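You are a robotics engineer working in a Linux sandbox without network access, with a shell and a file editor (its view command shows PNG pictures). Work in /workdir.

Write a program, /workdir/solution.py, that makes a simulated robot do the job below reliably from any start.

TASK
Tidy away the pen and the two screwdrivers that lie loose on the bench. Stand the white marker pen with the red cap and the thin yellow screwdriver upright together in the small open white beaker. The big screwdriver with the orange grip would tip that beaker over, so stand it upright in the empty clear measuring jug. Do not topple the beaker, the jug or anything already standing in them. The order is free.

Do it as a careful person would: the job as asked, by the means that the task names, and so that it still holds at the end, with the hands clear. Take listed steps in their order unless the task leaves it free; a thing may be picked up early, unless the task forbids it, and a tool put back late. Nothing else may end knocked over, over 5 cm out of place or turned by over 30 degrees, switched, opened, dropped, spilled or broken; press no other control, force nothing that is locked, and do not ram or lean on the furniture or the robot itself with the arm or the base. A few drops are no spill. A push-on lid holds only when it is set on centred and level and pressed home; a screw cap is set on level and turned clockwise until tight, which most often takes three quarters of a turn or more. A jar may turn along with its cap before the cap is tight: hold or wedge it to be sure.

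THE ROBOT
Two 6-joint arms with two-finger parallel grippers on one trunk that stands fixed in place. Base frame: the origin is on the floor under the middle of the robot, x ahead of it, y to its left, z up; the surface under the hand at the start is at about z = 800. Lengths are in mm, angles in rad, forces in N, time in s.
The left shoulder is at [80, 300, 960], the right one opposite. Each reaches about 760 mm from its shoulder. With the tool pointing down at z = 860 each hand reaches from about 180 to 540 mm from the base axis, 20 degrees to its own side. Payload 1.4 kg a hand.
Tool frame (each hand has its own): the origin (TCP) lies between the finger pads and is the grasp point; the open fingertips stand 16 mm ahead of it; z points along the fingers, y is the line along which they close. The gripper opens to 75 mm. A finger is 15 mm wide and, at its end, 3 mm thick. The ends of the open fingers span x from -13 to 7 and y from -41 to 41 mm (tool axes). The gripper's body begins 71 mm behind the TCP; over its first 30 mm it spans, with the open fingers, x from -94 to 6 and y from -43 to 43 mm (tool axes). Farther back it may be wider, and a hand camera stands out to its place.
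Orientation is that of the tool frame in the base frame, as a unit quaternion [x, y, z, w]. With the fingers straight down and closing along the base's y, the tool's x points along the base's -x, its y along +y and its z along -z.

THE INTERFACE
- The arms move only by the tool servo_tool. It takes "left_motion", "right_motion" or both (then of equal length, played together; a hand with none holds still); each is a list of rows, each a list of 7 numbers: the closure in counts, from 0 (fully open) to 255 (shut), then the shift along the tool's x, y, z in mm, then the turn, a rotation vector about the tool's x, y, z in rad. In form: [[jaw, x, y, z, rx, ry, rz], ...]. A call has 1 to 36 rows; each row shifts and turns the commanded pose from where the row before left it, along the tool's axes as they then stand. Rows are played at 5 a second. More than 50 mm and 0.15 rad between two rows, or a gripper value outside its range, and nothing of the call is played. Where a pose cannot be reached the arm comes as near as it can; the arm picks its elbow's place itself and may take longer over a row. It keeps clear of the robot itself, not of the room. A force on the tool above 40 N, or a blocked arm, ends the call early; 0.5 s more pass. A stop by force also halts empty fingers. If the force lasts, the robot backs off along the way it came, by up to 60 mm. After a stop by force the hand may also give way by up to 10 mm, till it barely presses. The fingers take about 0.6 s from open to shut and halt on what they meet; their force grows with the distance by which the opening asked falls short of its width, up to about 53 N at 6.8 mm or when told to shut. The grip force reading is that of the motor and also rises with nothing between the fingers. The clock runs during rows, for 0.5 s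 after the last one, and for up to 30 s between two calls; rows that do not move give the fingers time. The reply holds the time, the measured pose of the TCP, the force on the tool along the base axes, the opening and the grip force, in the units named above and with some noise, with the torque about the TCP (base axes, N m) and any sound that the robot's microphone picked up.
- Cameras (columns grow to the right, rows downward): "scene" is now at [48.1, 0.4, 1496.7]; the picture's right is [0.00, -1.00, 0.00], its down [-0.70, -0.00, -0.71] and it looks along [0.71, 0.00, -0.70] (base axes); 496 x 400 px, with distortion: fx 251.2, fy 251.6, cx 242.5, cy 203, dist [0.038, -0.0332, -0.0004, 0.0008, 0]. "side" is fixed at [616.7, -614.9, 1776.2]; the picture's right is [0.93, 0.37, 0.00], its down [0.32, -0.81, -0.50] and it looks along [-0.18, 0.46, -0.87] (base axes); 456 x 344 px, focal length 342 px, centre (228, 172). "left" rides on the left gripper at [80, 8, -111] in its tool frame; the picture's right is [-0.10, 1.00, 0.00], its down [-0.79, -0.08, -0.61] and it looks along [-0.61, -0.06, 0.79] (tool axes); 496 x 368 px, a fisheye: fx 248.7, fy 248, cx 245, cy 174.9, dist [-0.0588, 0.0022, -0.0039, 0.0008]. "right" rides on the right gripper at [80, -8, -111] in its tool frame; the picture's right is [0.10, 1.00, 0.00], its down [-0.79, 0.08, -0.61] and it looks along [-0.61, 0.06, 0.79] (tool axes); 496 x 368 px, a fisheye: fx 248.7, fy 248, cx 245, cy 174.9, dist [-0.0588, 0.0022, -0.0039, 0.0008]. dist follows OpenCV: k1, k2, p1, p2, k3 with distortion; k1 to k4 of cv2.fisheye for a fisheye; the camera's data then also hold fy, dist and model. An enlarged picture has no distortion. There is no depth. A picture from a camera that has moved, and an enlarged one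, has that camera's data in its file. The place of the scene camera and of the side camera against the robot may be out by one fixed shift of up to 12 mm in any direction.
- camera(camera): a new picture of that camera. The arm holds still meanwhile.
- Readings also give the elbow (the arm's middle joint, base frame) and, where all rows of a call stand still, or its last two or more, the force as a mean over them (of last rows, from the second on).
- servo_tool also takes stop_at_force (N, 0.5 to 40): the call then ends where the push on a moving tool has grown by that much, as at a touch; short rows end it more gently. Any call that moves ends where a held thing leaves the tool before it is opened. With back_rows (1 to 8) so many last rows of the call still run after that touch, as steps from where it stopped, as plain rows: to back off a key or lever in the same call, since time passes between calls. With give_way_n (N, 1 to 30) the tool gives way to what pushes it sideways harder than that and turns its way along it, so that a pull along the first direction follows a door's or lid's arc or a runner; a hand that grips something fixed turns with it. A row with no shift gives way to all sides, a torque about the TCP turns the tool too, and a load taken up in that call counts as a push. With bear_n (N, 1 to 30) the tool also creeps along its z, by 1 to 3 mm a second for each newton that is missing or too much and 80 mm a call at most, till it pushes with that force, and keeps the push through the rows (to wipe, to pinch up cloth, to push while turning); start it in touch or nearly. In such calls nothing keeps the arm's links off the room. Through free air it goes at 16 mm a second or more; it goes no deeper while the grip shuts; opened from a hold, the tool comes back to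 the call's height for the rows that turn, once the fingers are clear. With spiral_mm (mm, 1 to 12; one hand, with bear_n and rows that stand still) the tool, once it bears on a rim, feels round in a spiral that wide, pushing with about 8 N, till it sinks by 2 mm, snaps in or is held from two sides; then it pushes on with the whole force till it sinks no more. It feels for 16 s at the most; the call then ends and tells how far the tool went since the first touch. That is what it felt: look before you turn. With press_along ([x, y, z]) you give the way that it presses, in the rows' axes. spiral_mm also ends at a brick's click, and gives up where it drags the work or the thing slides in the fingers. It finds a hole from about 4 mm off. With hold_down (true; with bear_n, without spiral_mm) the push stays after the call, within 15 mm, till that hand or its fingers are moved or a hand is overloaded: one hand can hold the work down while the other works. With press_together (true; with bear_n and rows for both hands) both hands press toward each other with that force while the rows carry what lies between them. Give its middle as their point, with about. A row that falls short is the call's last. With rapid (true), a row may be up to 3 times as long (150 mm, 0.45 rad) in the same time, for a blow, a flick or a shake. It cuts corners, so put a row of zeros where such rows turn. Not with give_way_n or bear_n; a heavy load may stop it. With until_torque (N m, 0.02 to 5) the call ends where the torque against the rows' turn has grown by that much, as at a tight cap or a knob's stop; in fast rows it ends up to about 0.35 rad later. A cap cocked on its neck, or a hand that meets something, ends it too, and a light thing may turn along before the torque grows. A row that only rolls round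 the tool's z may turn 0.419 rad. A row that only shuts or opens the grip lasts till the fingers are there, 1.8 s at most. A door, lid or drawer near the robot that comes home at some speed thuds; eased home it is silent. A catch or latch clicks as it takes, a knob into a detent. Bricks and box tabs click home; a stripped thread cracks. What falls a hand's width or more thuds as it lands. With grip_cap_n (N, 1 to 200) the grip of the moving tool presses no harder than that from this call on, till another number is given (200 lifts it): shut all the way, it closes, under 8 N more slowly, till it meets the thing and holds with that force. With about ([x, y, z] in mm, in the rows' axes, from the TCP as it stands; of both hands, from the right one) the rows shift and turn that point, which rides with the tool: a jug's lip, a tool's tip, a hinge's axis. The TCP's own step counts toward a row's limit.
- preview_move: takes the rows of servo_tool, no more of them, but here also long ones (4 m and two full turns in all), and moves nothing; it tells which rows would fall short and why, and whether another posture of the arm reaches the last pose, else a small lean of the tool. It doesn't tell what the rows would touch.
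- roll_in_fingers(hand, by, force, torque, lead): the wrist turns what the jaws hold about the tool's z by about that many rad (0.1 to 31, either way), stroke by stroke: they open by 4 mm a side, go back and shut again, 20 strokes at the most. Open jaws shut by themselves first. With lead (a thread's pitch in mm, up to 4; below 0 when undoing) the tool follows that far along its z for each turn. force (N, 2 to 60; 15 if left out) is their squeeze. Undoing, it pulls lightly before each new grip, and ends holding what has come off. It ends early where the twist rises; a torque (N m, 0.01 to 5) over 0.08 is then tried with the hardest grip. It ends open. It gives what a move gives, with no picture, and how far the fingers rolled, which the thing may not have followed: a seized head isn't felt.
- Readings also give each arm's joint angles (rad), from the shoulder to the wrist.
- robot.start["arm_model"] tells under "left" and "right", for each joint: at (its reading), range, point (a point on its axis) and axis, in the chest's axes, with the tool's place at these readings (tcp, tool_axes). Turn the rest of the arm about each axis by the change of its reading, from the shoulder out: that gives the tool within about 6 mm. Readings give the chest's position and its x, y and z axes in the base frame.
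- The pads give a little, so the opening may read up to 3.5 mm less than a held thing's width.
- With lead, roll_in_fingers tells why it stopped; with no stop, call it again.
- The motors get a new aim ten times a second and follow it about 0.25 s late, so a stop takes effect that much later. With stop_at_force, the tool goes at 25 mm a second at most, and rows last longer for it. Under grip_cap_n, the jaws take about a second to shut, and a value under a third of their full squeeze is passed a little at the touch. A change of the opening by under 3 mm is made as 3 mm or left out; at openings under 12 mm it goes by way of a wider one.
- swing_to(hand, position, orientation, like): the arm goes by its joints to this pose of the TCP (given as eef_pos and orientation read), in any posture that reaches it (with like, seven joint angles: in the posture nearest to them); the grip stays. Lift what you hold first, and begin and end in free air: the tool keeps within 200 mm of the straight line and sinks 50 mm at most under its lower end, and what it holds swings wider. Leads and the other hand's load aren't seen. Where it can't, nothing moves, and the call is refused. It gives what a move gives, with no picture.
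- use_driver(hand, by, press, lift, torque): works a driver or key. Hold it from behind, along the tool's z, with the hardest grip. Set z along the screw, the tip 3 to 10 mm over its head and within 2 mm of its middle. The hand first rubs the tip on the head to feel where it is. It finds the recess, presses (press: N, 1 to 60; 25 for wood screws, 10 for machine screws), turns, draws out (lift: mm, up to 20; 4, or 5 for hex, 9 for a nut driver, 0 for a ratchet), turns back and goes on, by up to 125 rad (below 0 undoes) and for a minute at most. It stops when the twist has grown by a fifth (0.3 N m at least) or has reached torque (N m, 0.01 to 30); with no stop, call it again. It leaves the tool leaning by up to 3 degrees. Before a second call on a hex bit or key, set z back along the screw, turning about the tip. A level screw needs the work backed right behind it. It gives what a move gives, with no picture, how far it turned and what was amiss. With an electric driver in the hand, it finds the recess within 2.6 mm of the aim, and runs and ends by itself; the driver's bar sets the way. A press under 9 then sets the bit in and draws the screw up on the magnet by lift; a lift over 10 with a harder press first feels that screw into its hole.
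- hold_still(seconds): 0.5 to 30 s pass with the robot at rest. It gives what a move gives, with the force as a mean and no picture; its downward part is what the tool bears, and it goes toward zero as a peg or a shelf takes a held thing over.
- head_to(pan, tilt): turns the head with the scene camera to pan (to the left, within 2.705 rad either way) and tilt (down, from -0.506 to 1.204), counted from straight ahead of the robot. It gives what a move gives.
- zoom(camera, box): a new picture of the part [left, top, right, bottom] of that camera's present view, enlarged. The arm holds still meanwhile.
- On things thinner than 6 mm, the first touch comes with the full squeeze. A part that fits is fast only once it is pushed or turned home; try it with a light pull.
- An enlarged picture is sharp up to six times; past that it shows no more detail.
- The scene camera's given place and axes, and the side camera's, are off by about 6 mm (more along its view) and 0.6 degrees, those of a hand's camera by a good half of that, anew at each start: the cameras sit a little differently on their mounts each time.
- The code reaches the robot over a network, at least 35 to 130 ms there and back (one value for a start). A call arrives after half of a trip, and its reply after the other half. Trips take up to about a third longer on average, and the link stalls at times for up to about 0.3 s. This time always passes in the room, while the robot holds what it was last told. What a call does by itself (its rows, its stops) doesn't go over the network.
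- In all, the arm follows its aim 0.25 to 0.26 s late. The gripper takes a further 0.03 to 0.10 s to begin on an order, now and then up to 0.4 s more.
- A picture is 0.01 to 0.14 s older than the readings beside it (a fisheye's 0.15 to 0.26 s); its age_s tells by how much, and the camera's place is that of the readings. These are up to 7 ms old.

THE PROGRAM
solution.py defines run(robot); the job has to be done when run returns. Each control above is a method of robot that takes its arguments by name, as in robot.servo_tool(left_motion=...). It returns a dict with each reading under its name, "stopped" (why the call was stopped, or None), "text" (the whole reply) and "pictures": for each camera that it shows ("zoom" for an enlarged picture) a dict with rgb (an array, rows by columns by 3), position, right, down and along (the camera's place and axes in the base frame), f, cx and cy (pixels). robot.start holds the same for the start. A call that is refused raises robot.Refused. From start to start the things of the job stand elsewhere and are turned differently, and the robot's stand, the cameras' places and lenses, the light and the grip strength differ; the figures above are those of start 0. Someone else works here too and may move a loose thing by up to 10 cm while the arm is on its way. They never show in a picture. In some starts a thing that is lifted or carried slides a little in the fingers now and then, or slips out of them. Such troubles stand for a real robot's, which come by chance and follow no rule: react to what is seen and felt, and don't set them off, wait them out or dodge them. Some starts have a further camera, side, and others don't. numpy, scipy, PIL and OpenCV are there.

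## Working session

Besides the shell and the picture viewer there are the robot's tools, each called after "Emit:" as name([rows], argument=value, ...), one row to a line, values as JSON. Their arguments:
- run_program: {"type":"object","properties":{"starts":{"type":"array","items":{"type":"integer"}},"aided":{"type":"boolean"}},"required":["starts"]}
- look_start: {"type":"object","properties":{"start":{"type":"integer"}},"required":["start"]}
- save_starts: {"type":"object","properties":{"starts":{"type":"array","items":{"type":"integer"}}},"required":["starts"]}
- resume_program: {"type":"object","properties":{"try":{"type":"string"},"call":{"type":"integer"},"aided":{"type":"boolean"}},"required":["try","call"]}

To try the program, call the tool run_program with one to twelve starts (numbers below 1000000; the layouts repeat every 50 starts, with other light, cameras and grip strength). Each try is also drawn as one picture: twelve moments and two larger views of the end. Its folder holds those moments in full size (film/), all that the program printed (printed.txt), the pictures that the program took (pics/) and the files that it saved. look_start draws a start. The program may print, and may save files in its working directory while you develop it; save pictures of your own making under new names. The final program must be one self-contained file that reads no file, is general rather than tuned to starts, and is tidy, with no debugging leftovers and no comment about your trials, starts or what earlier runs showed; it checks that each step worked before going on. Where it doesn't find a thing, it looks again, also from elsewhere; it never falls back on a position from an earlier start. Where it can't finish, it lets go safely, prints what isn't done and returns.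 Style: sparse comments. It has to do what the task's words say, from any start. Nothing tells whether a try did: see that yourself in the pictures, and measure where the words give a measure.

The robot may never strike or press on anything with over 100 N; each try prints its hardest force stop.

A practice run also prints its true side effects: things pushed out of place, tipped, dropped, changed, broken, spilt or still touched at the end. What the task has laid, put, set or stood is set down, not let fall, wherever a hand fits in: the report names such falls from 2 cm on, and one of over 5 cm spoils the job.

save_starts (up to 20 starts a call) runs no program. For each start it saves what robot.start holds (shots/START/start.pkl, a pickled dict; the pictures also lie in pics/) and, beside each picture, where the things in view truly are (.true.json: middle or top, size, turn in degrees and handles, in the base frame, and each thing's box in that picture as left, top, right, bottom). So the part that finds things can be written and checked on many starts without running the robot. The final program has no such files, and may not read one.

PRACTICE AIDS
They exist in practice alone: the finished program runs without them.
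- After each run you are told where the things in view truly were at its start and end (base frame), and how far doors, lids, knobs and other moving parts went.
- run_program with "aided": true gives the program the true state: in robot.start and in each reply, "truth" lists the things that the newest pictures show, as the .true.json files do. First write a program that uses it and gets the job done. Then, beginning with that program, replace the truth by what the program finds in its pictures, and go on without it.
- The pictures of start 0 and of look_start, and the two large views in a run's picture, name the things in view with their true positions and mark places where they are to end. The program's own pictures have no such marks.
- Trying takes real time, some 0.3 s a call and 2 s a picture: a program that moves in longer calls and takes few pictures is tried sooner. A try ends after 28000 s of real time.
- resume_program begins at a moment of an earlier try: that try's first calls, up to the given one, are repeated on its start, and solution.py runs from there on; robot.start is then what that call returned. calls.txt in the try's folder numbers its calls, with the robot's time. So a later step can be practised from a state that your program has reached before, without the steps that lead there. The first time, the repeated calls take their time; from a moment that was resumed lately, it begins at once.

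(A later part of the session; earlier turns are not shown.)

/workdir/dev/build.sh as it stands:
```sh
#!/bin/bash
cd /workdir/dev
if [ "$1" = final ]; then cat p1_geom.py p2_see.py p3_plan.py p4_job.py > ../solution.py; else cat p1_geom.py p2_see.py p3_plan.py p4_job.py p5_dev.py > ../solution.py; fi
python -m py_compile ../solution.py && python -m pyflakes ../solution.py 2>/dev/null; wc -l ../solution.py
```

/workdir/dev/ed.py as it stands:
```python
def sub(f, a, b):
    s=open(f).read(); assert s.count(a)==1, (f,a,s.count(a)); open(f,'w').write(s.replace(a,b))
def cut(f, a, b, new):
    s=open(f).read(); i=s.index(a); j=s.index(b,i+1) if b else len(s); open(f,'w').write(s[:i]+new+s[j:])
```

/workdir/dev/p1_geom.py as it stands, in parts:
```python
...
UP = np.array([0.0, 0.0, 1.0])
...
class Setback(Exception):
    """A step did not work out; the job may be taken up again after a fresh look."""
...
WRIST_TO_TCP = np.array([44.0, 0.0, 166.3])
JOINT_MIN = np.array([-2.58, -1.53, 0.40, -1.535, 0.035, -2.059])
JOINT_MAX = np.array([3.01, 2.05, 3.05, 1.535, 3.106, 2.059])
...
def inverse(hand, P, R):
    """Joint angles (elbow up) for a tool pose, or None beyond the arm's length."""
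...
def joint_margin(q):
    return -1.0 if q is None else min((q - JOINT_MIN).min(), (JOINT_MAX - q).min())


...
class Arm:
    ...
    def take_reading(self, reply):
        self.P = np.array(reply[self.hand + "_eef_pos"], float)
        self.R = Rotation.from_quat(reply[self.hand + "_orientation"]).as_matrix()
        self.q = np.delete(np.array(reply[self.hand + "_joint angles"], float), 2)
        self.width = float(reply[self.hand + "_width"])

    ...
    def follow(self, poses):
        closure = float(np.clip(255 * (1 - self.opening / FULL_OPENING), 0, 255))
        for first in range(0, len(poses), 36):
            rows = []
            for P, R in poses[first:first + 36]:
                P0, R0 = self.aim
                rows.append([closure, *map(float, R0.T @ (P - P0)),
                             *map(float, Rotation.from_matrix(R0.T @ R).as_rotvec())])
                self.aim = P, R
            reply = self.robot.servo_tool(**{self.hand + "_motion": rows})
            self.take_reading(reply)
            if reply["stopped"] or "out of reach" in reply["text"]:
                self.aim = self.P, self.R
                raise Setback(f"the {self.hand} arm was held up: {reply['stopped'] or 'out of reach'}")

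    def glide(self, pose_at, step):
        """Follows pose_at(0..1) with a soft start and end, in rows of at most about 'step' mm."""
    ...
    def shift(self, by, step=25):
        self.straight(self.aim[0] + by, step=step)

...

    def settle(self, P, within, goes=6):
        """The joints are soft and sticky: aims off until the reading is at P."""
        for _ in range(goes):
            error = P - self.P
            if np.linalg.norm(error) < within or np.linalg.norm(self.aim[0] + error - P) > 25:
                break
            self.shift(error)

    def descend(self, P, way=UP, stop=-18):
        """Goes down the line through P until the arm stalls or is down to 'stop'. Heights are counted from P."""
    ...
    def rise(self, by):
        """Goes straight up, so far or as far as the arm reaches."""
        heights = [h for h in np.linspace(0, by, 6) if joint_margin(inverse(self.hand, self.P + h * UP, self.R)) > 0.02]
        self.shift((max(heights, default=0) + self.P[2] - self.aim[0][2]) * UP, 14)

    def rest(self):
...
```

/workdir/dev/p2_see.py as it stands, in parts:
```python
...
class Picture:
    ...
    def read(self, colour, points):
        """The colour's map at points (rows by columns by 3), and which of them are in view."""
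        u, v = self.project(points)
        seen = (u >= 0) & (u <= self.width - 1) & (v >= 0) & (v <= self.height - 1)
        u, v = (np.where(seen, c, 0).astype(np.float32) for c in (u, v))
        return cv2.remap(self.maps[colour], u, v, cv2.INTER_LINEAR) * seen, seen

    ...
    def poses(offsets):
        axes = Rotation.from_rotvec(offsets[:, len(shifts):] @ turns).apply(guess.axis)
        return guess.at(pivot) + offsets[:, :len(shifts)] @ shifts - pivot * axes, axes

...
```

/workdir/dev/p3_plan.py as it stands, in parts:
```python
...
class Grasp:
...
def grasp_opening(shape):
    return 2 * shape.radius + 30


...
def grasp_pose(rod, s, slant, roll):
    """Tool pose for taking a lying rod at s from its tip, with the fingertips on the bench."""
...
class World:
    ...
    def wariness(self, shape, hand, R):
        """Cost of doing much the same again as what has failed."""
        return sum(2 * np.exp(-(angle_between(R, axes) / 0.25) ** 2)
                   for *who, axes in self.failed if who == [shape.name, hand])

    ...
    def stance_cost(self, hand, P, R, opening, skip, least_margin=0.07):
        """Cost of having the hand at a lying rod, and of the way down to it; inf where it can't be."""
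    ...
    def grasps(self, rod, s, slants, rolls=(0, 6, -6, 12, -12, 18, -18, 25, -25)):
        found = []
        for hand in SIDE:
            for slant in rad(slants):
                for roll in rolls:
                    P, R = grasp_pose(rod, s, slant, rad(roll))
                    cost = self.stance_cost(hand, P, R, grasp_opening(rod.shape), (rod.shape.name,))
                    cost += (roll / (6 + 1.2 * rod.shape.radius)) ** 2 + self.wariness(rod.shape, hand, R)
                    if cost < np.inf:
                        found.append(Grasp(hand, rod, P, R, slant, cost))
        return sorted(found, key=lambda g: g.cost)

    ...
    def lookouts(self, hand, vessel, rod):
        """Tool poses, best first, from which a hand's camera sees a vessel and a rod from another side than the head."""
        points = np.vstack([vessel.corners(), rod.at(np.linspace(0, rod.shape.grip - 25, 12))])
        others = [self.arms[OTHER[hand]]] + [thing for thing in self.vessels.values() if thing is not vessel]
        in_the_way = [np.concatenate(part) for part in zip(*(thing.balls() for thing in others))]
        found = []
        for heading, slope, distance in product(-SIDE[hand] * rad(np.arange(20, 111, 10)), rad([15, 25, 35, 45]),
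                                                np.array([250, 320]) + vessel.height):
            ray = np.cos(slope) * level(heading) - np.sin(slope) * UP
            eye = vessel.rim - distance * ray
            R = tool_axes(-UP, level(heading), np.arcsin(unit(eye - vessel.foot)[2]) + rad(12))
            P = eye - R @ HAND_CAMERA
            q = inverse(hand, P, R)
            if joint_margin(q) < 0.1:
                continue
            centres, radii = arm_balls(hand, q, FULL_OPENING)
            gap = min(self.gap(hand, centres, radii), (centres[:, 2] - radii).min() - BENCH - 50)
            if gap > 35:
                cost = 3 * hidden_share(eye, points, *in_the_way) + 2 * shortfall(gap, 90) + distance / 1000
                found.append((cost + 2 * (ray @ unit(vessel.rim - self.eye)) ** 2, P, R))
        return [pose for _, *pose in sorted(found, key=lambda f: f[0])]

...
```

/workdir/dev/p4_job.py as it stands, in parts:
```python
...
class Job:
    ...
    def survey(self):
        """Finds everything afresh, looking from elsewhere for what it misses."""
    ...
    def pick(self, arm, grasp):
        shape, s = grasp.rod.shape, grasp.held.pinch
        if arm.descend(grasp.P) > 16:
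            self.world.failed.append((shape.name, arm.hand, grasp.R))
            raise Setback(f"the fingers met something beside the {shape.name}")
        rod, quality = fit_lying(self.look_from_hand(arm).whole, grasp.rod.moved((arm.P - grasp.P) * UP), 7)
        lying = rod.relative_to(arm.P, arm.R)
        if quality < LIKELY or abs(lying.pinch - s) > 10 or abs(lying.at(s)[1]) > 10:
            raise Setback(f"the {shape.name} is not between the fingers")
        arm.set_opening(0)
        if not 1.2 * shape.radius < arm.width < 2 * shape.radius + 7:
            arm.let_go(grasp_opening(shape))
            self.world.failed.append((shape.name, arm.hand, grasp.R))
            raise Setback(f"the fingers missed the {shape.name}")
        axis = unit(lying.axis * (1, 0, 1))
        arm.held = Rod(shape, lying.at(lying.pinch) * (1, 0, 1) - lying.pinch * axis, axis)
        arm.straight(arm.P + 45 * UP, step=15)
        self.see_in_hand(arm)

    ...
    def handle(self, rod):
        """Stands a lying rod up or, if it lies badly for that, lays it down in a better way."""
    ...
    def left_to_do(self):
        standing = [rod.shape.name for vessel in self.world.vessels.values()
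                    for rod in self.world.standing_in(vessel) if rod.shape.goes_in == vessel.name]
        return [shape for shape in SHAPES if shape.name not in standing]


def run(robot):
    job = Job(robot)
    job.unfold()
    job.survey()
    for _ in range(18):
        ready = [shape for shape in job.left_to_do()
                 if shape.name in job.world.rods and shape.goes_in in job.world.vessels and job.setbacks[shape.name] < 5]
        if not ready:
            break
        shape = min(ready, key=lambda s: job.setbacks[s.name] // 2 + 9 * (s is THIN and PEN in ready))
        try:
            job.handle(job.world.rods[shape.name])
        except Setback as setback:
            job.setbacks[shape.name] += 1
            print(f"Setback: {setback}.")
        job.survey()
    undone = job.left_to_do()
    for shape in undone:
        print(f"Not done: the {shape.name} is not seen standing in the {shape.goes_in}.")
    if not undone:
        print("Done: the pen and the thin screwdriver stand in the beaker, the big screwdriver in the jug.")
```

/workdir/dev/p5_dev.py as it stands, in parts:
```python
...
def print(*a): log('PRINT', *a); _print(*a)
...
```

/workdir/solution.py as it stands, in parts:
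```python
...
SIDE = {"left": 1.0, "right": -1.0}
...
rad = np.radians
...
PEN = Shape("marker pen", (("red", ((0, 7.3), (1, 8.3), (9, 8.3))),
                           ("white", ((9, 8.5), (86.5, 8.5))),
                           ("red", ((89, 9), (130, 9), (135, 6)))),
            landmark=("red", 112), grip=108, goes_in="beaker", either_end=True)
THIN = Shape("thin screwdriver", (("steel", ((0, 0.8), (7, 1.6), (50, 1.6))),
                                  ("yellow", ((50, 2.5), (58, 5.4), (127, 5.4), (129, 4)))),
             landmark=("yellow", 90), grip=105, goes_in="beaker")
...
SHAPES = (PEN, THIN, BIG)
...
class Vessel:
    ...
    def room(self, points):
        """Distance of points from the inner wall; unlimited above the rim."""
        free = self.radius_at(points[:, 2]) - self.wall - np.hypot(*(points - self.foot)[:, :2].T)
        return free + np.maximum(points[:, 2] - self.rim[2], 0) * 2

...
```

```bash
cd /workdir/dev; mkdir -p bak3; cp p[1-5]_*.py bak3/; python - <<'E'
from ed import *
sub('p1_geom.py',"JOINT_MIN = np.array([-2.58, -1.53, 0.40, -1.535, 0.035, -2.059])","JOINT_MIN = np.array([-2.58, -1.53, 0.5, -1.535, 0.035, -2.059])  # the elbow is kept short of straight")
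sub('p1_geom.py',"""            reply = self.robot.servo_tool(**{self.hand + "_motion": rows})
            self.take_reading(reply)
""","""            try:
                reply = self.robot.servo_tool(**{self.hand + "_motion": rows})
            except self.robot.Refused as refusal:
                self.aim = before
                raise Setback(f"a move of the {self.hand} arm was refused: {refusal}") from refusal
            self.take_reading(reply)
""")
sub('p1_geom.py',"""            rows = []
            for P, R in poses[first""","""            rows, before = [], self.aim
            for P, R in poses[first""")
sub('p1_geom.py',"""    def settle(self, P, within, goes=6):
        \"\"\"The joints are soft and sticky: aims off until the reading is at P.\"\"\"
        for _ in range(goes):
            error = P - self.P
            if np.linalg.norm(error) < within or np.linalg.norm(self.aim[0] + error - P) > 25:
                break
""","""    def can_shift(self, by):
        return joint_margin(inverse(self.hand, self.aim[0] + by, self.aim[1])) > 0

    def settle(self, P, within, goes=6):
        \"\"\"The joints are soft and sticky: aims off until the reading is at P.\"\"\"
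        for _ in range(goes):
            error, aimed_off = P - self.P, self.aim[0] - self.P
            if np.linalg.norm(error) < within or np.linalg.norm(aimed_off) > 25 or not self.can_shift(error):
                break
""")
sub('p1_geom.py',"""        heights = [h for h in np.linspace(0, by, 6) if joint_margin(inverse(self.hand, self.P + h * UP, self.R)) > 0.02]
        self.shift((max(heights, default=0) + self.P[2] - self.aim[0][2]) * UP, 14)
""","""        heights = np.linspace(0, by, 9) + self.P[2] - self.aim[0][2]
        self.shift(max((h for h in heights if self.can_shift(h * UP)), default=heights[0]) * UP, 14)
""")
sub('p4_job.py',"if arm.descend(grasp.P) > 16:","if arm.descend(grasp.P) > 16 + 4 * self.setbacks[shape.name]:")
E
./build.sh final; python - <<'E'
import re,ast,collections
s=open('/workdir/solution.py').read()
for i,l in enumerate(s.split('\n'),1):
    if len(l)>120: print('LONG',i,len(l),l.strip()[:80])
t=ast.parse(s); names=set()
for n in ast.walk(t):
    if isinstance(n,(ast.FunctionDef,ast.ClassDef)): names.add(n.name)
    if isinstance(n,ast.Name) and isinstance(n.ctx,ast.Store): names.add(n.id)
    if isinstance(n,ast.Attribute) and isinstance(n.ctx,ast.Store): names.add(n.attr)
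    if isinstance(n,ast.arg): names.add(n.arg)
for n in sorted(names):
    if len(re.findall(r'\b'+n+r'\b',s))<2: print('unused',n)
E
grep -n "to_edge\|\.rest()\|least_margin\|rolls" ../solution.py
```

```text
1553 ../solution.py
LONG 983 121 """Tool poses, best first, from which a hand's camera sees a vessel and a rod fr
LONG 1539 121 if shape.name in job.world.rods and shape.goes_in in job.world.vessels and job.s
unused run
unused to_edge
735:        self.to_edge, self.to_anything, self.to_clutter = (
883:    def stance_cost(self, hand, P, R, opening, skip, least_margin=0.07):
887:        if margin < least_margin:
899:    def grasps(self, rod, s, slants, rolls=(0, 6, -6, 12, -12, 18, -18, 25, -25)):
903:                for roll in rolls:
1171:        arm.rest()
```

```bash
cd /workdir/dev; python - <<'E'
from ed import *
sub('p2_see.py','''        self.to_edge, self.to_anything, self.to_clutter = (
            self.STEP * ndimage.distance_transform_edt(m) for m in (top, bare, flat | ~inner))
''','''        self.to_anything = self.STEP * ndimage.distance_transform_edt(bare)
        self.to_clutter = self.STEP * ndimage.distance_transform_edt(flat | ~inner)
''')
sub('p3_plan.py','"""Tool poses, best first, from which a hand\'s camera sees a vessel and a rod from another side than the head."""','"""Tool poses, best first, from which a hand sees a vessel and a rod from another side than the head does."""')
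sub('p3_plan.py','def grasps(self, rod, s, slants, rolls=(0, 6, -6, 12, -12, 18, -18, 25, -25)):','def grasps(self, rod, s, slants):')
sub('p3_plan.py','''        for hand in SIDE:
            for slant in rad(slants):
                for roll in rolls:
                    P, R = grasp_pose(rod, s, slant, rad(roll))
                    cost = self.stance_cost(hand, P, R, grasp_opening(rod.shape), (rod.shape.name,))
                    cost += (roll / (6 + 1.2 * rod.shape.radius)) ** 2 + self.wariness(rod.shape, hand, R)
                    if cost < np.inf:
                        found.append(Grasp(hand, rod, P, R, slant, cost))
''','''        for hand, slant, roll in product(SIDE, rad(slants), (0, 6, -6, 12, -12, 18, -18, 25, -25)):
            P, R = grasp_pose(rod, s, slant, rad(roll))
            cost = self.stance_cost(hand, P, R, grasp_opening(rod.shape), (rod.shape.name,))
            cost += (roll / (6 + 1.2 * rod.shape.radius)) ** 2 + self.wariness(rod.shape, hand, R)
            if cost < np.inf:
                found.append(Grasp(hand, rod, P, R, slant, cost))
''')
sub('p4_job.py','''        return [shape for shape in SHAPES if shape.name not in standing]

''','''        return [shape for shape in SHAPES if shape.name not in standing]

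    def next_rod(self):
        """The pen goes in before the thin screwdriver, which needs less room."""
        world = self.world
        ready = [shape for shape in self.left_to_do()
                 if shape.name in world.rods and shape.goes_in in world.vessels and self.setbacks[shape.name] < 5]
        ready.sort(key=lambda shape: self.setbacks[shape.name] // 2 + 9 * (shape is THIN and PEN in waiting))
        return world.rods[ready[0].name] if ready else None

''')
sub('p4_job.py','''        ready.sort(key=lambda shape: self.setbacks[shape.name] // 2 + 9 * (shape is THIN and PEN in waiting))
        return world.rods[ready[0].name] if ready else None
''','''        if PEN in ready and THIN in ready:
            ready.remove(THIN)
        return world.rods[min(ready, key=lambda shape: self.setbacks[shape.name] // 2).name] if ready else None
''')
cut('p4_job.py','''        ready = [shape for shape in job.left_to_do()''','''        job.survey()
    undone''','''        rod = job.next_rod()
        if rod is None:
            break
        try:
            job.handle(rod)
        except Setback as setback:
            job.setbacks[rod.shape.name] += 1
            print(f"Setback: {setback}.")
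''')
E
tail -42 p4_job.py; ./build.sh final; awk 'length>120' ../solution.py
```

```text
                    self.stand(arm)
            finally:
                self.put_back(arm, grasp)
        finally:
            for arm in self.arms.values():
                if not arm.parked:
                    self.withdraw(arm)

    def left_to_do(self):
        standing = [rod.shape.name for vessel in self.world.vessels.values()
                    for rod in self.world.standing_in(vessel) if rod.shape.goes_in == vessel.name]
        return [shape for shape in SHAPES if shape.name not in standing]

    def next_rod(self):
        """The pen goes in before the thin screwdriver, which needs less room."""
        world = self.world
        ready = [shape for shape in self.left_to_do()
                 if shape.name in world.rods and shape.goes_in in world.vessels and self.setbacks[shape.name] < 5]
        if PEN in ready and THIN in ready:
            ready.remove(THIN)
        return world.rods[min(ready, key=lambda shape: self.setbacks[shape.name] // 2).name] if ready else None


def run(robot):
    job = Job(robot)
    job.unfold()
    job.survey()
    for _ in range(18):
        rod = job.next_rod()
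        if rod is None:
            break
        try:
            job.handle(rod)
        except Setback as setback:
            job.setbacks[rod.shape.name] += 1
            print(f"Setback: {setback}.")
        job.survey()
    undone = job.left_to_do()
    for shape in undone:
        print(f"Not done: the {shape.name} is not seen standing in the {shape.goes_in}.")
    if not undone:
        print("Done: the pen and the thin screwdriver stand in the beaker, the big screwdriver in the jug.")
1558 ../solution.py
```

Emit:
run_program(starts=[30,31,32,33,34,35,36,37,38,39,40,41])

```text
start 30: the program ran to its end; ended at 345 s after 358 calls; force stops 0; side effects: none; picture: runs/022_start30/film.png
truly, at the start (base frame, mm): marker pen middle [602.0, 195.0, 809.0], turned 60.0 degrees; concentrate beaker middle [563.0, 19.0, 834.0], turned -122.0 degrees; precision driver middle [448.0, 254.0, 805.0], turned -72.0 degrees; cross screwdriver middle [557.0, -377.0, 815.0], turned -77.0 degrees; measuring jug middle [570.0, -120.0, 872.0], turned -88.0 degrees; meter probe middle [672.0, -338.0, 805.0], turned -90.0 degrees; probe lead middle [672.0, -195.0, 815.0]; meter probe middle [702.0, -338.0, 805.0], turned -90.0 degrees; servo motor middle [695.0, 385.0, 813.0], turned -55.0 degrees; multimeter dial middle [727.0, -200.0, 839.0], turned to 0.0 degrees (shut 0.0, open 120.0); probe lead middle [743.0, -299.0, 809.0]; vice screw middle [720.0, 451.0, 822.0], turned to 0.0 degrees (shut 0.0, open 1800.0); multimeter middle [739.0, -200.0, 820.0], turned -90.0 degrees; lithium cell middle [730.0, -430.0, 812.0], turned -90.0 degrees; lithium cell middle [730.0, -464.0, 812.0], turned -90.0 degrees; vice jaw middle [720.0, 493.0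, 826.0], slid to 0.0 (shut 0.0, open 30.0)
truly, at the end (base frame, mm): marker pen middle [570.0, 7.0, 872.0], turned 111.0 degrees; concentrate beaker middle [563.0, 18.0, 834.0], turned -120.0 degrees; precision driver middle [572.0, 26.0, 863.0], turned -157.0 degrees; cross screwdriver middle [594.0, -90.0, 905.0], turned -143.0 degrees; measuring jug middle [570.0, -120.0, 872.0], turned -88.0 degrees
truly, parts that move: multimeter dial turns from 0 (shut) to 120 (open) degrees: 0 at the start, 0 to 0 on the way, 0 at the end; vice screw turns from 0 (shut) to 1800 (open) degrees: 0 at the start, 0 to 0 on the way, 0 at the end; vice jaw slides from 0 (shut) to 30 (open) mm: 0 at the start, 0 to 0 on the way, 0 at the end; left robot wheel turns from 0 (shut) to 360 (open) degrees: -0 at the start, -0 to -0 on the way, -0 at the end; robot power switch slides from 0 (shut) to 8 (open) mm: -0 at the start, -0 to -0 on the way, -0 at the end; test motor disc turns from 0 (shut) to 360 (open) degrees: -0 at the start, -0 to -0 on the way, -0 at the end
Done: the pen and the thin screwdriver stand in the beaker, the big screwdriver in the jug.

start 31: the program ran to its end; ended at 511 s after 478 calls; force stops 0; side effects: none; picture: runs/022_start31/film.png
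truly, at the start (base frame, mm): marker pen middle [595.0, 220.0, 809.0], turned -50.0 degrees; concentrate beaker middle [489.0, 103.0, 834.0], turned -80.0 degrees; precision driver middle [497.0, 320.0, 805.0], turned -8.0 degrees; cross screwdriver middle [493.0, -282.0, 815.0], turned 29.0 degrees; measuring jug middle [501.0, -93.0, 872.0], turned 144.0 degrees; meter probe middle [672.0, -338.0, 805.0], turned -90.0 degrees; probe lead middle [672.0, -195.0, 815.0]; meter probe middle [702.0, -338.0, 805.0], turned -90.0 degrees; servo motor middle [695.0, 385.0, 813.0], turned -55.0 degrees; multimeter dial middle [727.0, -200.0, 839.0], turned to 0.0 degrees (shut 0.0, open 120.0); probe lead middle [743.0, -299.0, 809.0]; multimeter middle [739.0, -200.0, 820.0], turned -90.0 degrees; vice screw middle [720.0, 451.0, 822.0], turned to 0.0 degrees (shut 0.0, open 1800.0); lithium cell middle [730.0, -430.0, 812.0], turned -90.0 degrees; lithium cell middle [730.0, -464.0, 812.0], turned -90.0 degrees; cell tray middle [730.0, -465.0, 805.0], turned -90.0 degrees
truly, at the end (base frame, mm): marker pen middle [486.0, 92.0, 871.0], turned -116.0 degrees; concentrate beaker middle [491.0, 103.0, 834.0], turned -81.0 degrees; precision driver middle [480.0, 109.0, 863.0], turned 2.0 degrees; cross screwdriver middle [539.0, -86.0, 905.0], turned -157.0 degrees; measuring jug middle [501.0, -93.0, 872.0], turned 144.0 degrees
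truly, parts that move: multimeter dial turns from 0 (shut) to 120 (open) degrees: 0 at the start, 0 to 0 on the way, 0 at the end; vice screw turns from 0 (shut) to 1800 (open) degrees: 0 at the start, 0 to 0 on the way, 0 at the end; left robot wheel turns from 0 (shut) to 360 (open) degrees: -0 at the start, -0 to -0 on the way, -0 at the end; robot power switch slides from 0 (shut) to 8 (open) mm: -0 at the start, -0 to -0 on the way, -0 at the end; vice jaw slides from 0 (shut) to 30 (open) mm: 0 at the start, 0 to 0 on the way, 0 at the end; test motor disc turns from 0 (shut) to 360 (open) degrees: -0 at the start, -0 to -0 on the way, -0 at the end
Setback: the marker pen is not where it was.
Done: the pen and the thin screwdriver stand in the beaker, the big screwdriver in the jug.

start 32: the program ran to its end; ended at 323 s after 312 calls; force stops 0; side effects: none; picture: runs/022_start32/film.png
truly, at the start (base frame, mm): marker pen middle [553.0, 163.0, 809.0], turned -79.0 degrees; concentrate beaker middle [468.0, 35.0, 834.0], turned 73.0 degrees; precision driver middle [465.0, 221.0, 805.0], turned -115.0 degrees; cross screwdriver middle [419.0, -400.0, 815.0], turned -48.0 degrees; measuring jug middle [459.0, -96.0, 872.0], turned -173.0 degrees; probe lead middle [622.0, -245.0, 815.0]; meter probe middle [622.0, -388.0, 805.0], turned -90.0 degrees; servo motor middle [645.0, 335.0, 813.0], turned -55.0 degrees; meter probe middle [652.0, -388.0, 805.0], turned -90.0 degrees; multimeter dial middle [677.0, -250.0, 839.0], turned to 0.0 degrees (shut 0.0, open 120.0); vice screw middle [670.0, 401.0, 822.0], turned to 0.0 degrees (shut 0.0, open 1800.0); multimeter middle [689.0, -250.0, 820.0], turned -90.0 degrees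; probe lead middle [693.0, -349.0, 809.0]; vice jaw middle [670.0, 443.0, 826.0], slid to 0.0 (shut 0.0, open 30.0); relay middle [715.0, 335.0, 809.0], turned -80.0 degrees; board vice middle [670.0, 470.0, 820.0], turned -90.0 degrees
truly, at the end (base frame, mm): marker pen middle [477.0, 23.0, 872.0], turned 110.0 degrees; concentrate beaker middle [469.0, 33.0, 834.0], turned 73.0 degrees; precision driver middle [479.0, 40.0, 863.0], turned -169.0 degrees; cross screwdriver middle [485.0, -68.0, 904.0], turned -96.0 degrees; measuring jug middle [460.0, -96.0, 872.0], turned -173.0 degrees; screen cloth middle [477.0, 803.0, 801.0], its own corners [[361.0, 912.0, 801.0], [367.0, 694.0, 802.0], [587.0, 699.0, 801.0], [581.0, 917.0, 801.0]], 100% lying open
truly, parts that move: multimeter dial turns from 0 (shut) to 120 (open) degrees: 0 at the start, 0 to 0 on the way, 0 at the end; vice screw turns from 0 (shut) to 1800 (open) degrees: 0 at the start, 0 to 0 on the way, 0 at the end; vice jaw slides from 0 (shut) to 30 (open) mm: 0 at the start, 0 to 0 on the way, 0 at the end; test motor disc turns from 0 (shut) to 360 (open) degrees: -0 at the start, -0 to -0 on the way, -0 at the end; left robot wheel turns from 0 (shut) to 360 (open) degrees: -0 at the start, -0 to -0 on the way, -0 at the end; robot power switch slides from 0 (shut) to 8 (open) mm: -0 at the start, -0 to -0 on the way, -0 at the end; wake key slides from 0 (shut) to 0 (open) mm: -0 at the start, -0 to -0 on the way, -0 at the end
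Done: the pen and the thin screwdriver stand in the beaker, the big screwdriver in the jug.

start 33: the program ran to its end; ended at 521 s after 489 calls; force stops 0; side effects: none; picture: runs/022_start33/film.png
truly, at the start (base frame, mm): marker pen middle [510.0, 257.0, 809.0], turned -102.0 degrees; concentrate beaker middle [410.0, 20.0, 834.0], turned -129.0 degrees; precision driver middle [405.0, 141.0, 805.0], turned 135.0 degrees; cross screwdriver middle [407.0, -408.0, 815.0], turned -108.0 degrees; measuring jug middle [433.0, -177.0, 872.0], turned 75.0 degrees; probe lead middle [572.0, -245.0, 815.0]; meter probe middle [572.0, -388.0, 805.0], turned -90.0 degrees; multimeter dial middle [627.0, -250.0, 839.0], turned to 0.0 degrees (shut 0.0, open 120.0); meter probe middle [602.0, -388.0, 805.0], turned -90.0 degrees; multimeter middle [639.0, -250.0, 820.0], turned -90.0 degrees; probe lead middle [643.0, -349.0, 809.0]; servo motor middle [595.0, 335.0, 813.0], turned -55.0 degrees; lithium cell middle [630.0, -480.0, 812.0], turned -90.0 degrees; test motor disc middle [730.0, -385.0, 846.0], turned to -0.0 degrees (shut 0.0, open 360.0); vice screw middle [620.0, 401.0, 822.0], turned to 0.0 degrees (shut 0.0, open 1800.0); six volt test motor middle [730.0, -385.0, 820.0], turned -90.0 degrees
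truly, at the end (base frame, mm): marker pen middle [416.0, 2.0, 872.0], turned -97.0 degrees; concentrate beaker middle [417.0, 14.0, 834.0], turned -130.0 degrees; precision driver middle [424.0, 25.0, 863.0], turned -154.0 degrees; cross screwdriver middle [448.0, -181.0, 902.0], turned -162.0 degrees; measuring jug middle [434.0, -177.0, 872.0], turned 76.0 degrees; screen cloth middle [427.0, 803.0, 801.0], its own corners [[311.0, 912.0, 801.0], [317.0, 694.0, 802.0], [537.0, 699.0, 801.0], [531.0, 917.0, 801.0]], 100% lying open
truly, parts that move: multimeter dial turns from 0 (shut) to 120 (open) degrees: 0 at the start, 0 to 0 on the way, 0 at the end; test motor disc turns from 0 (shut) to 360 (open) degrees: -0 at the start, -0 to -0 on the way, -0 at the end; vice screw turns from 0 (shut) to 1800 (open) degrees: 0 at the start, 0 to 0 on the way, 0 at the end; left robot wheel turns from 0 (shut) to 360 (open) degrees: -0 at the start, -0 to -0 on the way, -0 at the end; vice jaw slides from 0 (shut) to 30 (open) mm: 0 at the start, 0 to 0 on the way, 0 at the end; robot power switch slides from 0 (shut) to 8 (open) mm: -0 at the start, -0 to -0 on the way, -0 at the end
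Setback: the thin screwdriver is not where it was.
Done: the pen and the thin screwdriver stand in the beaker, the big screwdriver in the jug.

start 34: the program ran to its end; ended at 457 s after 397 calls; force stops 0; side effects: concentrate beaker tipped; concentrate beaker was pushed out of place; picture: runs/022_start34/film.png
truly, at the start (base frame, mm): marker pen middle [589.0, 222.0, 809.0], turned 123.0 degrees; concentrate beaker middle [487.0, 0.0, 834.0], turned -84.0 degrees; precision driver middle [488.0, 221.0, 805.0], turned 115.0 degrees; cross screwdriver middle [529.0, -495.0, 815.0], turned -145.0 degrees; measuring jug middle [557.0, -223.0, 872.0], turned -84.0 degrees; probe lead middle [672.0, -245.0, 815.0]; meter probe middle [672.0, -388.0, 805.0], turned -90.0 degrees; servo motor middle [695.0, 335.0, 813.0], turned -55.0 degrees; meter probe middle [702.0, -388.0, 805.0], turned -90.0 degrees; multimeter dial middle [727.0, -250.0, 839.0], turned to 0.0 degrees (shut 0.0, open 120.0); vice screw middle [720.0, 401.0, 822.0], turned to 0.0 degrees (shut 0.0, open 1800.0); multimeter middle [739.0, -250.0, 820.0], turned -90.0 degrees; probe lead middle [743.0, -349.0, 809.0]; vice jaw middle [720.0, 443.0, 826.0], slid to 0.0 (shut 0.0, open 30.0); board vice middle [720.0, 470.0, 820.0], turned -90.0 degrees; relay middle [765.0, 335.0, 809.0], turned -80.0 degrees
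truly, at the end (base frame, mm): marker pen middle [589.0, 222.0, 809.0], turned 123.0 degrees; concentrate beaker middle [497.0, -51.0, 822.0], turned -173.0 degrees; precision driver middle [495.0, -92.0, 808.0], turned 99.0 degrees; cross screwdriver middle [586.0, -206.0, 906.0], turned -171.0 degrees; measuring jug middle [557.0, -223.0, 872.0], turned -83.0 degrees; screen cloth middle [527.0, 803.0, 801.0], its own corners [[411.0, 912.0, 801.0], [417.0, 694.0, 802.0], [637.0, 699.0, 801.0], [631.0, 917.0, 801.0]], 100% lying open
truly, parts that move: multimeter dial turns from 0 (shut) to 120 (open) degrees: 0 at the start, 0 to 0 on the way, 0 at the end; vice screw turns from 0 (shut) to 1800 (open) degrees: 0 at the start, 0 to 0 on the way, 0 at the end; vice jaw slides from 0 (shut) to 30 (open) mm: 0 at the start, 0 to 0 on the way, 0 at the end; test motor disc turns from 0 (shut) to 360 (open) degrees: -0 at the start, -0 to -0 on the way, -0 at the end; left robot wheel turns from 0 (shut) to 360 (open) degrees: -0 at the start, -0 to -0 on the way, -0 at the end; robot power switch slides from 0 (shut) to 8 (open) mm: -0 at the start, -0 to -0 on the way, -0 at the end
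Setback: the marker pen is not where it was.
Setback: the marker pen is not where it was.
Setback: the big screwdriver is not where it was.
Setback: the marker pen is not where it was.
Setback: the marker pen is not where it was.
Setback: the marker pen is not where it was.
Setback: the thin screwdriver is not where it was.
Not done: the marker pen is not seen standing in the beaker.
Not done: the thin screwdriver is not seen standing in the beaker.

start 35: the program ran to its end; ended at 397 s after 427 calls; force stops 0; side effects: none; picture: runs/022_start35/film.png
truly, at the start (base frame, mm): marker pen middle [570.0, 356.0, 809.0], turned 91.0 degrees; concentrate beaker middle [535.0, 105.0, 834.0], turned -71.0 degrees; precision driver middle [458.0, 356.0, 805.0], turned 114.0 degrees; cross screwdriver middle [446.0, -288.0, 815.0], turned -162.0 degrees; measuring jug middle [477.0, -28.0, 872.0], turned 170.0 degrees; meter probe middle [622.0, -338.0, 805.0], turned -90.0 degrees; probe lead middle [622.0, -195.0, 815.0]; meter probe middle [652.0, -338.0, 805.0], turned -90.0 degrees; multimeter dial middle [677.0, -200.0, 839.0], turned to 0.0 degrees (shut 0.0, open 120.0); probe lead middle [693.0, -299.0, 809.0]; multimeter middle [689.0, -200.0, 820.0], turned -90.0 degrees; lithium cell middle [680.0, -430.0, 812.0], turned -90.0 degrees; lithium cell middle [680.0, -464.0, 812.0], turned -90.0 degrees; cell tray middle [680.0, -465.0, 805.0], turned -90.0 degrees; screen cloth middle [477.0, 853.0, 801.0], its own corners [[361.0, 962.0, 801.0], [367.0, 744.0, 802.0], [587.0, 749.0, 801.0], [581.0, 967.0, 801.0]], 100% lying open; lithium cell middle [680.0, -498.0, 812.0], turned -90.0 degrees
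truly, at the end (base frame, mm): marker pen middle [545.0, 101.0, 871.0], turned 160.0 degrees; concentrate beaker middle [532.0, 106.0, 834.0], turned -74.0 degrees; precision driver middle [539.0, 116.0, 863.0], turned -147.0 degrees; cross screwdriver middle [516.0, -12.0, 906.0], turned -147.0 degrees; measuring jug middle [477.0, -28.0, 872.0], turned 170.0 degrees; screen cloth middle [477.0, 853.0, 801.0], its own corners [[361.0, 962.0, 801.0], [367.0, 744.0, 802.0], [587.0, 749.0, 801.0], [581.0, 967.0, 801.0]], 100% lying open
truly, parts that move: multimeter dial turns from 0 (shut) to 120 (open) degrees: 0 at the start, 0 to 0 on the way, 0 at the end; test motor disc turns from 0 (shut) to 360 (open) degrees: -0 at the start, -0 to -0 on the way, -0 at the end; vice screw turns from 0 (shut) to 1800 (open) degrees: 0 at the start, 0 to 0 on the way, 0 at the end; left robot wheel turns from 0 (shut) to 360 (open) degrees: -0 at the start, -0 to -0 on the way, -0 at the end; vice jaw slides from 0 (shut) to 30 (open) mm: 0 at the start, 0 to 0 on the way, 0 at the end; robot power switch slides from 0 (shut) to 8 (open) mm: -0 at the start, -0 to -0 on the way, -0 at the end
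Done: the pen and the thin screwdriver stand in the beaker, the big screwdriver in the jug.

start 36: the program ran to its end; ended at 861 s after 743 calls; force stops 0; side effects: none; picture: runs/022_start36/film.png
truly, at the start (base frame, mm): marker pen middle [588.0, 250.0, 809.0], turned 98.0 degrees; concentrate beaker middle [586.0, 15.0, 834.0], turned 168.0 degrees; precision driver middle [478.0, 205.0, 805.0], turned -47.0 degrees; cross screwdriver middle [547.0, -494.0, 815.0], turned -62.0 degrees; measuring jug middle [501.0, -123.0, 872.0], turned -160.0 degrees; probe lead middle [672.0, -245.0, 815.0]; meter probe middle [672.0, -388.0, 805.0], turned -90.0 degrees; servo motor middle [695.0, 335.0, 813.0], turned -55.0 degrees; meter probe middle [702.0, -388.0, 805.0], turned -90.0 degrees; multimeter dial middle [727.0, -250.0, 839.0], turned to 0.0 degrees (shut 0.0, open 120.0); vice screw middle [720.0, 401.0, 822.0], turned to 0.0 degrees (shut 0.0, open 1800.0); multimeter middle [739.0, -250.0, 820.0], turned -90.0 degrees; vice jaw middle [720.0, 443.0, 826.0], slid to 0.0 (shut 0.0, open 30.0); probe lead middle [743.0, -349.0, 809.0]; board vice middle [720.0, 470.0, 820.0], turned -90.0 degrees; relay middle [765.0, 335.0, 809.0], turned -80.0 degrees
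truly, at the end (base frame, mm): marker pen middle [591.0, 14.0, 871.0], turned -39.0 degrees; concentrate beaker middle [586.0, 15.0, 834.0], turned 168.0 degrees; precision driver middle [493.0, 190.0, 805.0], turned -84.0 degrees; cross screwdriver middle [541.0, -129.0, 905.0], turned 149.0 degrees; measuring jug middle [501.0, -123.0, 872.0], turned -160.0 degrees; screen cloth middle [527.0, 803.0, 801.0], its own corners [[411.0, 912.0, 801.0], [417.0, 694.0, 802.0], [637.0, 699.0, 801.0], [631.0, 917.0, 801.0]], 100% lying open
truly, parts that move: multimeter dial turns from 0 (shut) to 120 (open) degrees: 0 at the start, 0 to 0 on the way, 0 at the end; vice screw turns from 0 (shut) to 1800 (open) degrees: 0 at the start, 0 to 0 on the way, 0 at the end; vice jaw slides from 0 (shut) to 30 (open) mm: 0 at the start, 0 to 0 on the way, 0 at the end; left robot wheel turns from 0 (shut) to 360 (open) degrees: -0 at the start, -0 to -0 on the way, -0 at the end; robot power switch slides from 0 (shut) to 8 (open) mm: -0 at the start, -0 to -0 on the way, -0 at the end
Setback: the marker pen is not where it was.
Setback: no way to stand the thin screwdriver up from this grasp.
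Setback: no way to stand the thin screwdriver up from this grasp.
Setback: no way to stand the thin screwdriver up from this grasp.
Setback: no way to stand the thin screwdriver up from this grasp.
Setback: the thin screwdriver is not seen well at the beaker.
Not done: the thin screwdriver is not seen standing in the beaker.

start 37: the program ran to its end; ended at 431 s after 387 calls; force stops 0; side effects: none; picture: runs/022_start37/film.png
truly, at the start (base frame, mm): marker pen middle [599.0, 190.0, 809.0], turned -17.0 degrees; concentrate beaker middle [627.0, 100.0, 834.0], turned 115.0 degrees; precision driver middle [576.0, 335.0, 805.0], turned 73.0 degrees; cross screwdriver middle [528.0, -251.0, 815.0], turned -175.0 degrees; measuring jug middle [554.0, -62.0, 872.0], turned -5.0 degrees; meter probe middle [672.0, -338.0, 805.0], turned -90.0 degrees; probe lead middle [672.0, -195.0, 815.0]; meter probe middle [702.0, -338.0, 805.0], turned -90.0 degrees; servo motor middle [695.0, 385.0, 813.0], turned -55.0 degrees; multimeter dial middle [727.0, -200.0, 839.0], turned to 0.0 degrees (shut 0.0, open 120.0); probe lead middle [743.0, -299.0, 809.0]; vice screw middle [720.0, 451.0, 822.0], turned to 0.0 degrees (shut 0.0, open 1800.0); lithium cell middle [730.0, -430.0, 812.0], turned -90.0 degrees; multimeter middle [739.0, -200.0, 820.0], turned -90.0 degrees; lithium cell middle [730.0, -464.0, 812.0], turned -90.0 degrees; cell tray middle [730.0, -465.0, 805.0], turned -90.0 degrees
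truly, at the end (base frame, mm): marker pen middle [599.0, 190.0, 809.0], turned -17.0 degrees; concentrate beaker middle [627.0, 100.0, 834.0], turned 115.0 degrees; precision driver middle [637.0, 93.0, 862.0], turned 143.0 degrees; cross screwdriver middle [569.0, -45.0, 905.0], turned -119.0 degrees; measuring jug middle [554.0, -62.0, 872.0], turned -5.0 degrees
truly, parts that move: multimeter dial turns from 0 (shut) to 120 (open) degrees: 0 at the start, 0 to 0 on the way, 0 at the end; vice screw turns from 0 (shut) to 1800 (open) degrees: 0 at the start, 0 to 0 on the way, 0 at the end; test motor disc turns from 0 (shut) to 360 (open) degrees: -0 at the start, -0 to -0 on the way, -0 at the end; left robot wheel turns from 0 (shut) to 360 (open) degrees: -0 at the start, -0 to -0 on the way, -0 at the end; vice jaw slides from 0 (shut) to 30 (open) mm: 0 at the start, 0 to 0 on the way, 0 at the end; robot power switch slides from 0 (shut) to 8 (open) mm: -0 at the start, -0 to -0 on the way, -0 at the end
Setback: no way to take hold of the marker pen.
Setback: no way to take hold of the marker pen.
Setback: the right arm was held up: stopped in row 6 (right hand): the held thing left the tool; the commanded pose is now the measured one.
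Setback: the right arm was held up: stopped in row 6 (right hand): the held thing left the tool; the commanded pose is now the measured one.
Setback: no way to take hold of the marker pen.
Setback: no way to take hold of the marker pen.
Setback: no way to take hold of the marker pen.
Setback: the thin screwdriver is not where it was.
Not done: the marker pen is not seen standing in the beaker.

start 38: the program ran to its end; ended at 322 s after 316 calls; force stops 0; side effects: none; picture: runs/022_start38/film.png
truly, at the start (base frame, mm): marker pen middle [514.0, 224.0, 809.0], turned -121.0 degrees; concentrate beaker middle [534.0, -32.0, 834.0], turned 52.0 degrees; precision driver middle [394.0, 244.0, 805.0], turned 152.0 degrees; cross screwdriver middle [434.0, -505.0, 815.0], turned -132.0 degrees; measuring jug middle [495.0, -171.0, 872.0], turned 84.0 degrees; servo motor middle [645.0, 335.0, 813.0], turned -55.0 degrees; vice screw middle [670.0, 401.0, 822.0], turned to 0.0 degrees (shut 0.0, open 1800.0); vice jaw middle [670.0, 443.0, 826.0], slid to 0.0 (shut 0.0, open 30.0); probe lead middle [622.0, -245.0, 815.0]; relay middle [715.0, 335.0, 809.0], turned -80.0 degrees; board vice middle [670.0, 470.0, 820.0], turned -90.0 degrees; meter probe middle [622.0, -388.0, 805.0], turned -90.0 degrees; meter probe middle [652.0, -388.0, 805.0], turned -90.0 degrees; left robot wheel middle [753.0, 206.0, 822.0], turned to -0.0 degrees (shut 0.0, open 360.0); multimeter dial middle [677.0, -250.0, 839.0], turned to 0.0 degrees (shut 0.0, open 120.0); multimeter middle [689.0, -250.0, 820.0], turned -90.0 degrees
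truly, at the end (base frame, mm): marker pen middle [525.0, -35.0, 870.0], turned 158.0 degrees; concentrate beaker middle [539.0, -35.0, 834.0], turned 51.0 degrees; precision driver middle [549.0, -42.0, 863.0], turned 120.0 degrees; cross screwdriver middle [520.0, -177.0, 905.0], turned -136.0 degrees; measuring jug middle [496.0, -171.0, 872.0], turned 84.0 degrees; screen cloth middle [477.0, 803.0, 801.0], its own corners [[361.0, 912.0, 801.0], [367.0, 694.0, 802.0], [587.0, 699.0, 801.0], [581.0, 917.0, 801.0]], 100% lying open
truly, parts that move: vice screw turns from 0 (shut) to 1800 (open) degrees: 0 at the start, 0 to 0 on the way, 0 at the end; vice jaw slides from 0 (shut) to 30 (open) mm: 0 at the start, 0 to 0 on the way, 0 at the end; left robot wheel turns from 0 (shut) to 360 (open) degrees: -0 at the start, -0 to -0 on the way, -0 at the end; multimeter dial turns from 0 (shut) to 120 (open) degrees: 0 at the start, 0 to 0 on the way, 0 at the end; robot power switch slides from 0 (shut) to 8 (open) mm: -0 at the start, -0 to -0 on the way, -0 at the end
Done: the pen and the thin screwdriver stand in the beaker, the big screwdriver in the jug.

start 39: the program ran to its end; ended at 383 s after 354 calls; force stops 0; side effects: none; picture: runs/022_start39/film.png
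truly, at the start (base frame, mm): marker pen middle [552.0, 276.0, 809.0], turned -158.0 degrees; concentrate beaker middle [571.0, 167.0, 834.0], turned -5.0 degrees; precision driver middle [459.0, 298.0, 805.0], turned -85.0 degrees; cross screwdriver middle [430.0, -462.0, 815.0], turned 116.0 degrees; measuring jug middle [434.0, -151.0, 872.0], turned -148.0 degrees; meter probe middle [622.0, -338.0, 805.0], turned -90.0 degrees; probe lead middle [622.0, -195.0, 815.0]; meter probe middle [652.0, -338.0, 805.0], turned -90.0 degrees; servo motor middle [645.0, 385.0, 813.0], turned -55.0 degrees; multimeter dial middle [677.0, -200.0, 839.0], turned to 0.0 degrees (shut 0.0, open 120.0); probe lead middle [693.0, -299.0, 809.0]; multimeter middle [689.0, -200.0, 820.0], turned -90.0 degrees; lithium cell middle [680.0, -430.0, 812.0], turned -90.0 degrees; vice screw middle [670.0, 451.0, 822.0], turned to 0.0 degrees (shut 0.0, open 1800.0); lithium cell middle [680.0, -464.0, 812.0], turned -90.0 degrees; cell tray middle [680.0, -465.0, 805.0], turned -90.0 degrees
truly, at the end (base frame, mm): marker pen middle [580.0, 168.0, 871.0], turned 5.0 degrees; concentrate beaker middle [574.0, 166.0, 834.0], turned -5.0 degrees; precision driver middle [563.0, 171.0, 863.0], turned -40.0 degrees; cross screwdriver middle [441.0, -112.0, 904.0], turned -110.0 degrees; measuring jug middle [434.0, -147.0, 872.0], turned -149.0 degrees; screen cloth middle [477.0, 853.0, 801.0], its own corners [[361.0, 962.0, 801.0], [367.0, 744.0, 802.0], [587.0, 749.0, 801.0], [581.0, 967.0, 801.0]], 100% lying open
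truly, parts that move: multimeter dial turns from 0 (shut) to 120 (open) degrees: 0 at the start, 0 to 0 on the way, 0 at the end; vice screw turns from 0 (shut) to 1800 (open) degrees: 0 at the start, 0 to 0 on the way, 0 at the end; test motor disc turns from 0 (shut) to 360 (open) degrees: -0 at the start, -0 to -0 on the way, -0 at the end; left robot wheel turns from 0 (shut) to 360 (open) degrees: -0 at the start, -0 to -0 on the way, -0 at the end; vice jaw slides from 0 (shut) to 30 (open) mm: 0 at the start, 0 to 0 on the way, 0 at the end; robot power switch slides from 0 (shut) to 8 (open) mm: -0 at the start, -0 to -0 on the way, -0 at the end; charge button slides from 0 (shut) to 3 (open) mm: -0 at the start, -0 to -0 on the way, -0 at the end
Setback: the right arm was held up: stopped in row 6 (right hand): the held thing left the tool; the commanded pose is now the measured one.
Done: the pen and the thin screwdriver stand in the beaker, the big screwdriver in the jug.

start 40: the program ran to its end; ended at 333 s after 318 calls; force stops 0; side effects: none; picture: runs/022_start40/film.png
truly, at the start (base frame, mm): marker pen middle [545.0, 228.0, 809.0], turned 63.0 degrees; concentrate beaker middle [450.0, 25.0, 834.0], turned 3.0 degrees; precision driver middle [383.0, 231.0, 805.0], turned -118.0 degrees; cross screwdriver middle [477.0, -300.0, 815.0], turned 160.0 degrees; measuring jug middle [468.0, -140.0, 872.0], turned 154.0 degrees; meter probe middle [622.0, -338.0, 805.0], turned -90.0 degrees; probe lead middle [622.0, -195.0, 815.0]; meter probe middle [652.0, -338.0, 805.0], turned -90.0 degrees; servo motor middle [645.0, 385.0, 813.0], turned -55.0 degrees; multimeter dial middle [677.0, -200.0, 839.0],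 turned to 0.0 degrees (shut 0.0, open 120.0); probe lead middle [693.0, -299.0, 809.0]; multimeter middle [689.0, -200.0, 820.0], turned -90.0 degrees; lithium cell middle [680.0, -430.0, 812.0], turned -90.0 degrees; vice screw middle [670.0, 451.0, 822.0], turned to 0.0 degrees (shut 0.0, open 1800.0); lithium cell middle [680.0, -464.0, 812.0], turned -90.0 degrees; cell tray middle [680.0, -465.0, 805.0], turned -90.0 degrees
truly, at the end (base frame, mm): marker pen middle [460.0, 13.0, 872.0], turned 111.0 degrees; concentrate beaker middle [452.0, 24.0, 834.0], turned 2.0 degrees; precision driver middle [462.0, 31.0, 863.0], turned -159.0 degrees; cross screwdriver middle [507.0, -133.0, 905.0], turned -159.0 degrees; measuring jug middle [468.0, -140.0, 872.0], turned 154.0 degrees; screen cloth middle [477.0, 853.0, 801.0], its own corners [[361.0, 962.0, 801.0], [367.0, 744.0, 802.0], [587.0, 749.0, 801.0], [581.0, 967.0, 801.0]], 100% lying open
truly, parts that move: multimeter dial turns from 0 (shut) to 120 (open) degrees: 0 at the start, 0 to 0 on the way, 0 at the end; vice screw turns from 0 (shut) to 1800 (open) degrees: 0 at the start, 0 to 0 on the way, 0 at the end; test motor disc turns from 0 (shut) to 360 (open) degrees: -0 at the start, -0 to -0 on the way, -0 at the end; left robot wheel turns from 0 (shut) to 360 (open) degrees: -0 at the start, -0 to -0 on the way, -0 at the end; vice jaw slides from 0 (shut) to 30 (open) mm: 0 at the start, 0 to 0 on the way, 0 at the end; robot power switch slides from 0 (shut) to 8 (open) mm: -0 at the start, -0 to -0 on the way, -0 at the end
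Done: the pen and the thin screwdriver stand in the beaker, the big screwdriver in the jug.

start 41: the program ran to its end; ended at 395 s after 367 calls; force stops 0; side effects: none; picture: runs/022_start41/film.png
truly, at the start (base frame, mm): marker pen middle [548.0, 285.0, 809.0], turned 60.0 degrees; concentrate beaker middle [458.0, 78.0, 834.0], turned -33.0 degrees; precision driver middle [473.0, 282.0, 805.0], turned 85.0 degrees; cross screwdriver middle [496.0, -327.0, 815.0], turned -27.0 degrees; measuring jug middle [486.0, -100.0, 872.0], turned 178.0 degrees; probe lead middle [622.0, -245.0, 815.0]; meter probe middle [622.0, -388.0, 805.0], turned -90.0 degrees; meter probe middle [652.0, -388.0, 805.0], turned -90.0 degrees; multimeter dial middle [677.0, -250.0, 839.0], turned to 0.0 degrees (shut 0.0, open 120.0); multimeter middle [689.0, -250.0, 820.0], turned -90.0 degrees; probe lead middle [693.0, -349.0, 809.0]; screen cloth middle [477.0, 803.0, 801.0], its own corners [[361.0, 912.0, 801.0], [367.0, 694.0, 802.0], [587.0, 699.0, 801.0], [581.0, 917.0, 801.0]], 100% lying open; lithium cell middle [680.0, -480.0, 812.0], turned -90.0 degrees; lithium cell middle [680.0, -514.0, 812.0], turned -90.0 degrees; cell tray middle [680.0, -515.0, 805.0], turned -90.0 degrees; board vice middle [670.0, 470.0, 820.0], turned -90.0 degrees
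truly, at the end (base frame, mm): marker pen middle [460.0, 61.0, 871.0], turned -128.0 degrees; concentrate beaker middle [466.0, 73.0, 834.0], turned -35.0 degrees; precision driver middle [477.0, 78.0, 863.0], turned -175.0 degrees; cross screwdriver middle [514.0, -75.0, 905.0], turned -90.0 degrees; measuring jug middle [486.0, -100.0, 872.0], turned 178.0 degrees; screen cloth middle [477.0, 803.0, 801.0], its own corners [[361.0, 912.0, 801.0], [367.0, 694.0, 802.0], [587.0, 699.0, 801.0], [581.0, 917.0, 801.0]], 100% lying open
truly, parts that move: multimeter dial turns from 0 (shut) to 120 (open) degrees: 0 at the start, 0 to 0 on the way, 0 at the end; test motor disc turns from 0 (shut) to 360 (open) degrees: -0 at the start, -0 to -0 on the way, -0 at the end; vice screw turns from 0 (shut) to 1800 (open) degrees: 0 at the start, 0 to 0 on the way, 0 at the end; vice jaw slides from 0 (shut) to 30 (open) mm: 0 at the start, 0 to 0 on the way, 0 at the end; left robot wheel turns from 0 (shut) to 360 (open) degrees: -0 at the start, -0 to -0 on the way, -0 at the end; robot power switch slides from 0 (shut) to 8 (open) mm: -0 at the start, -0 to -0 on the way, -0 at the end
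Setback: the marker pen is not where it was.
Done: the pen and the thin screwdriver stand in the beaker, the big screwdriver in the jug.
```

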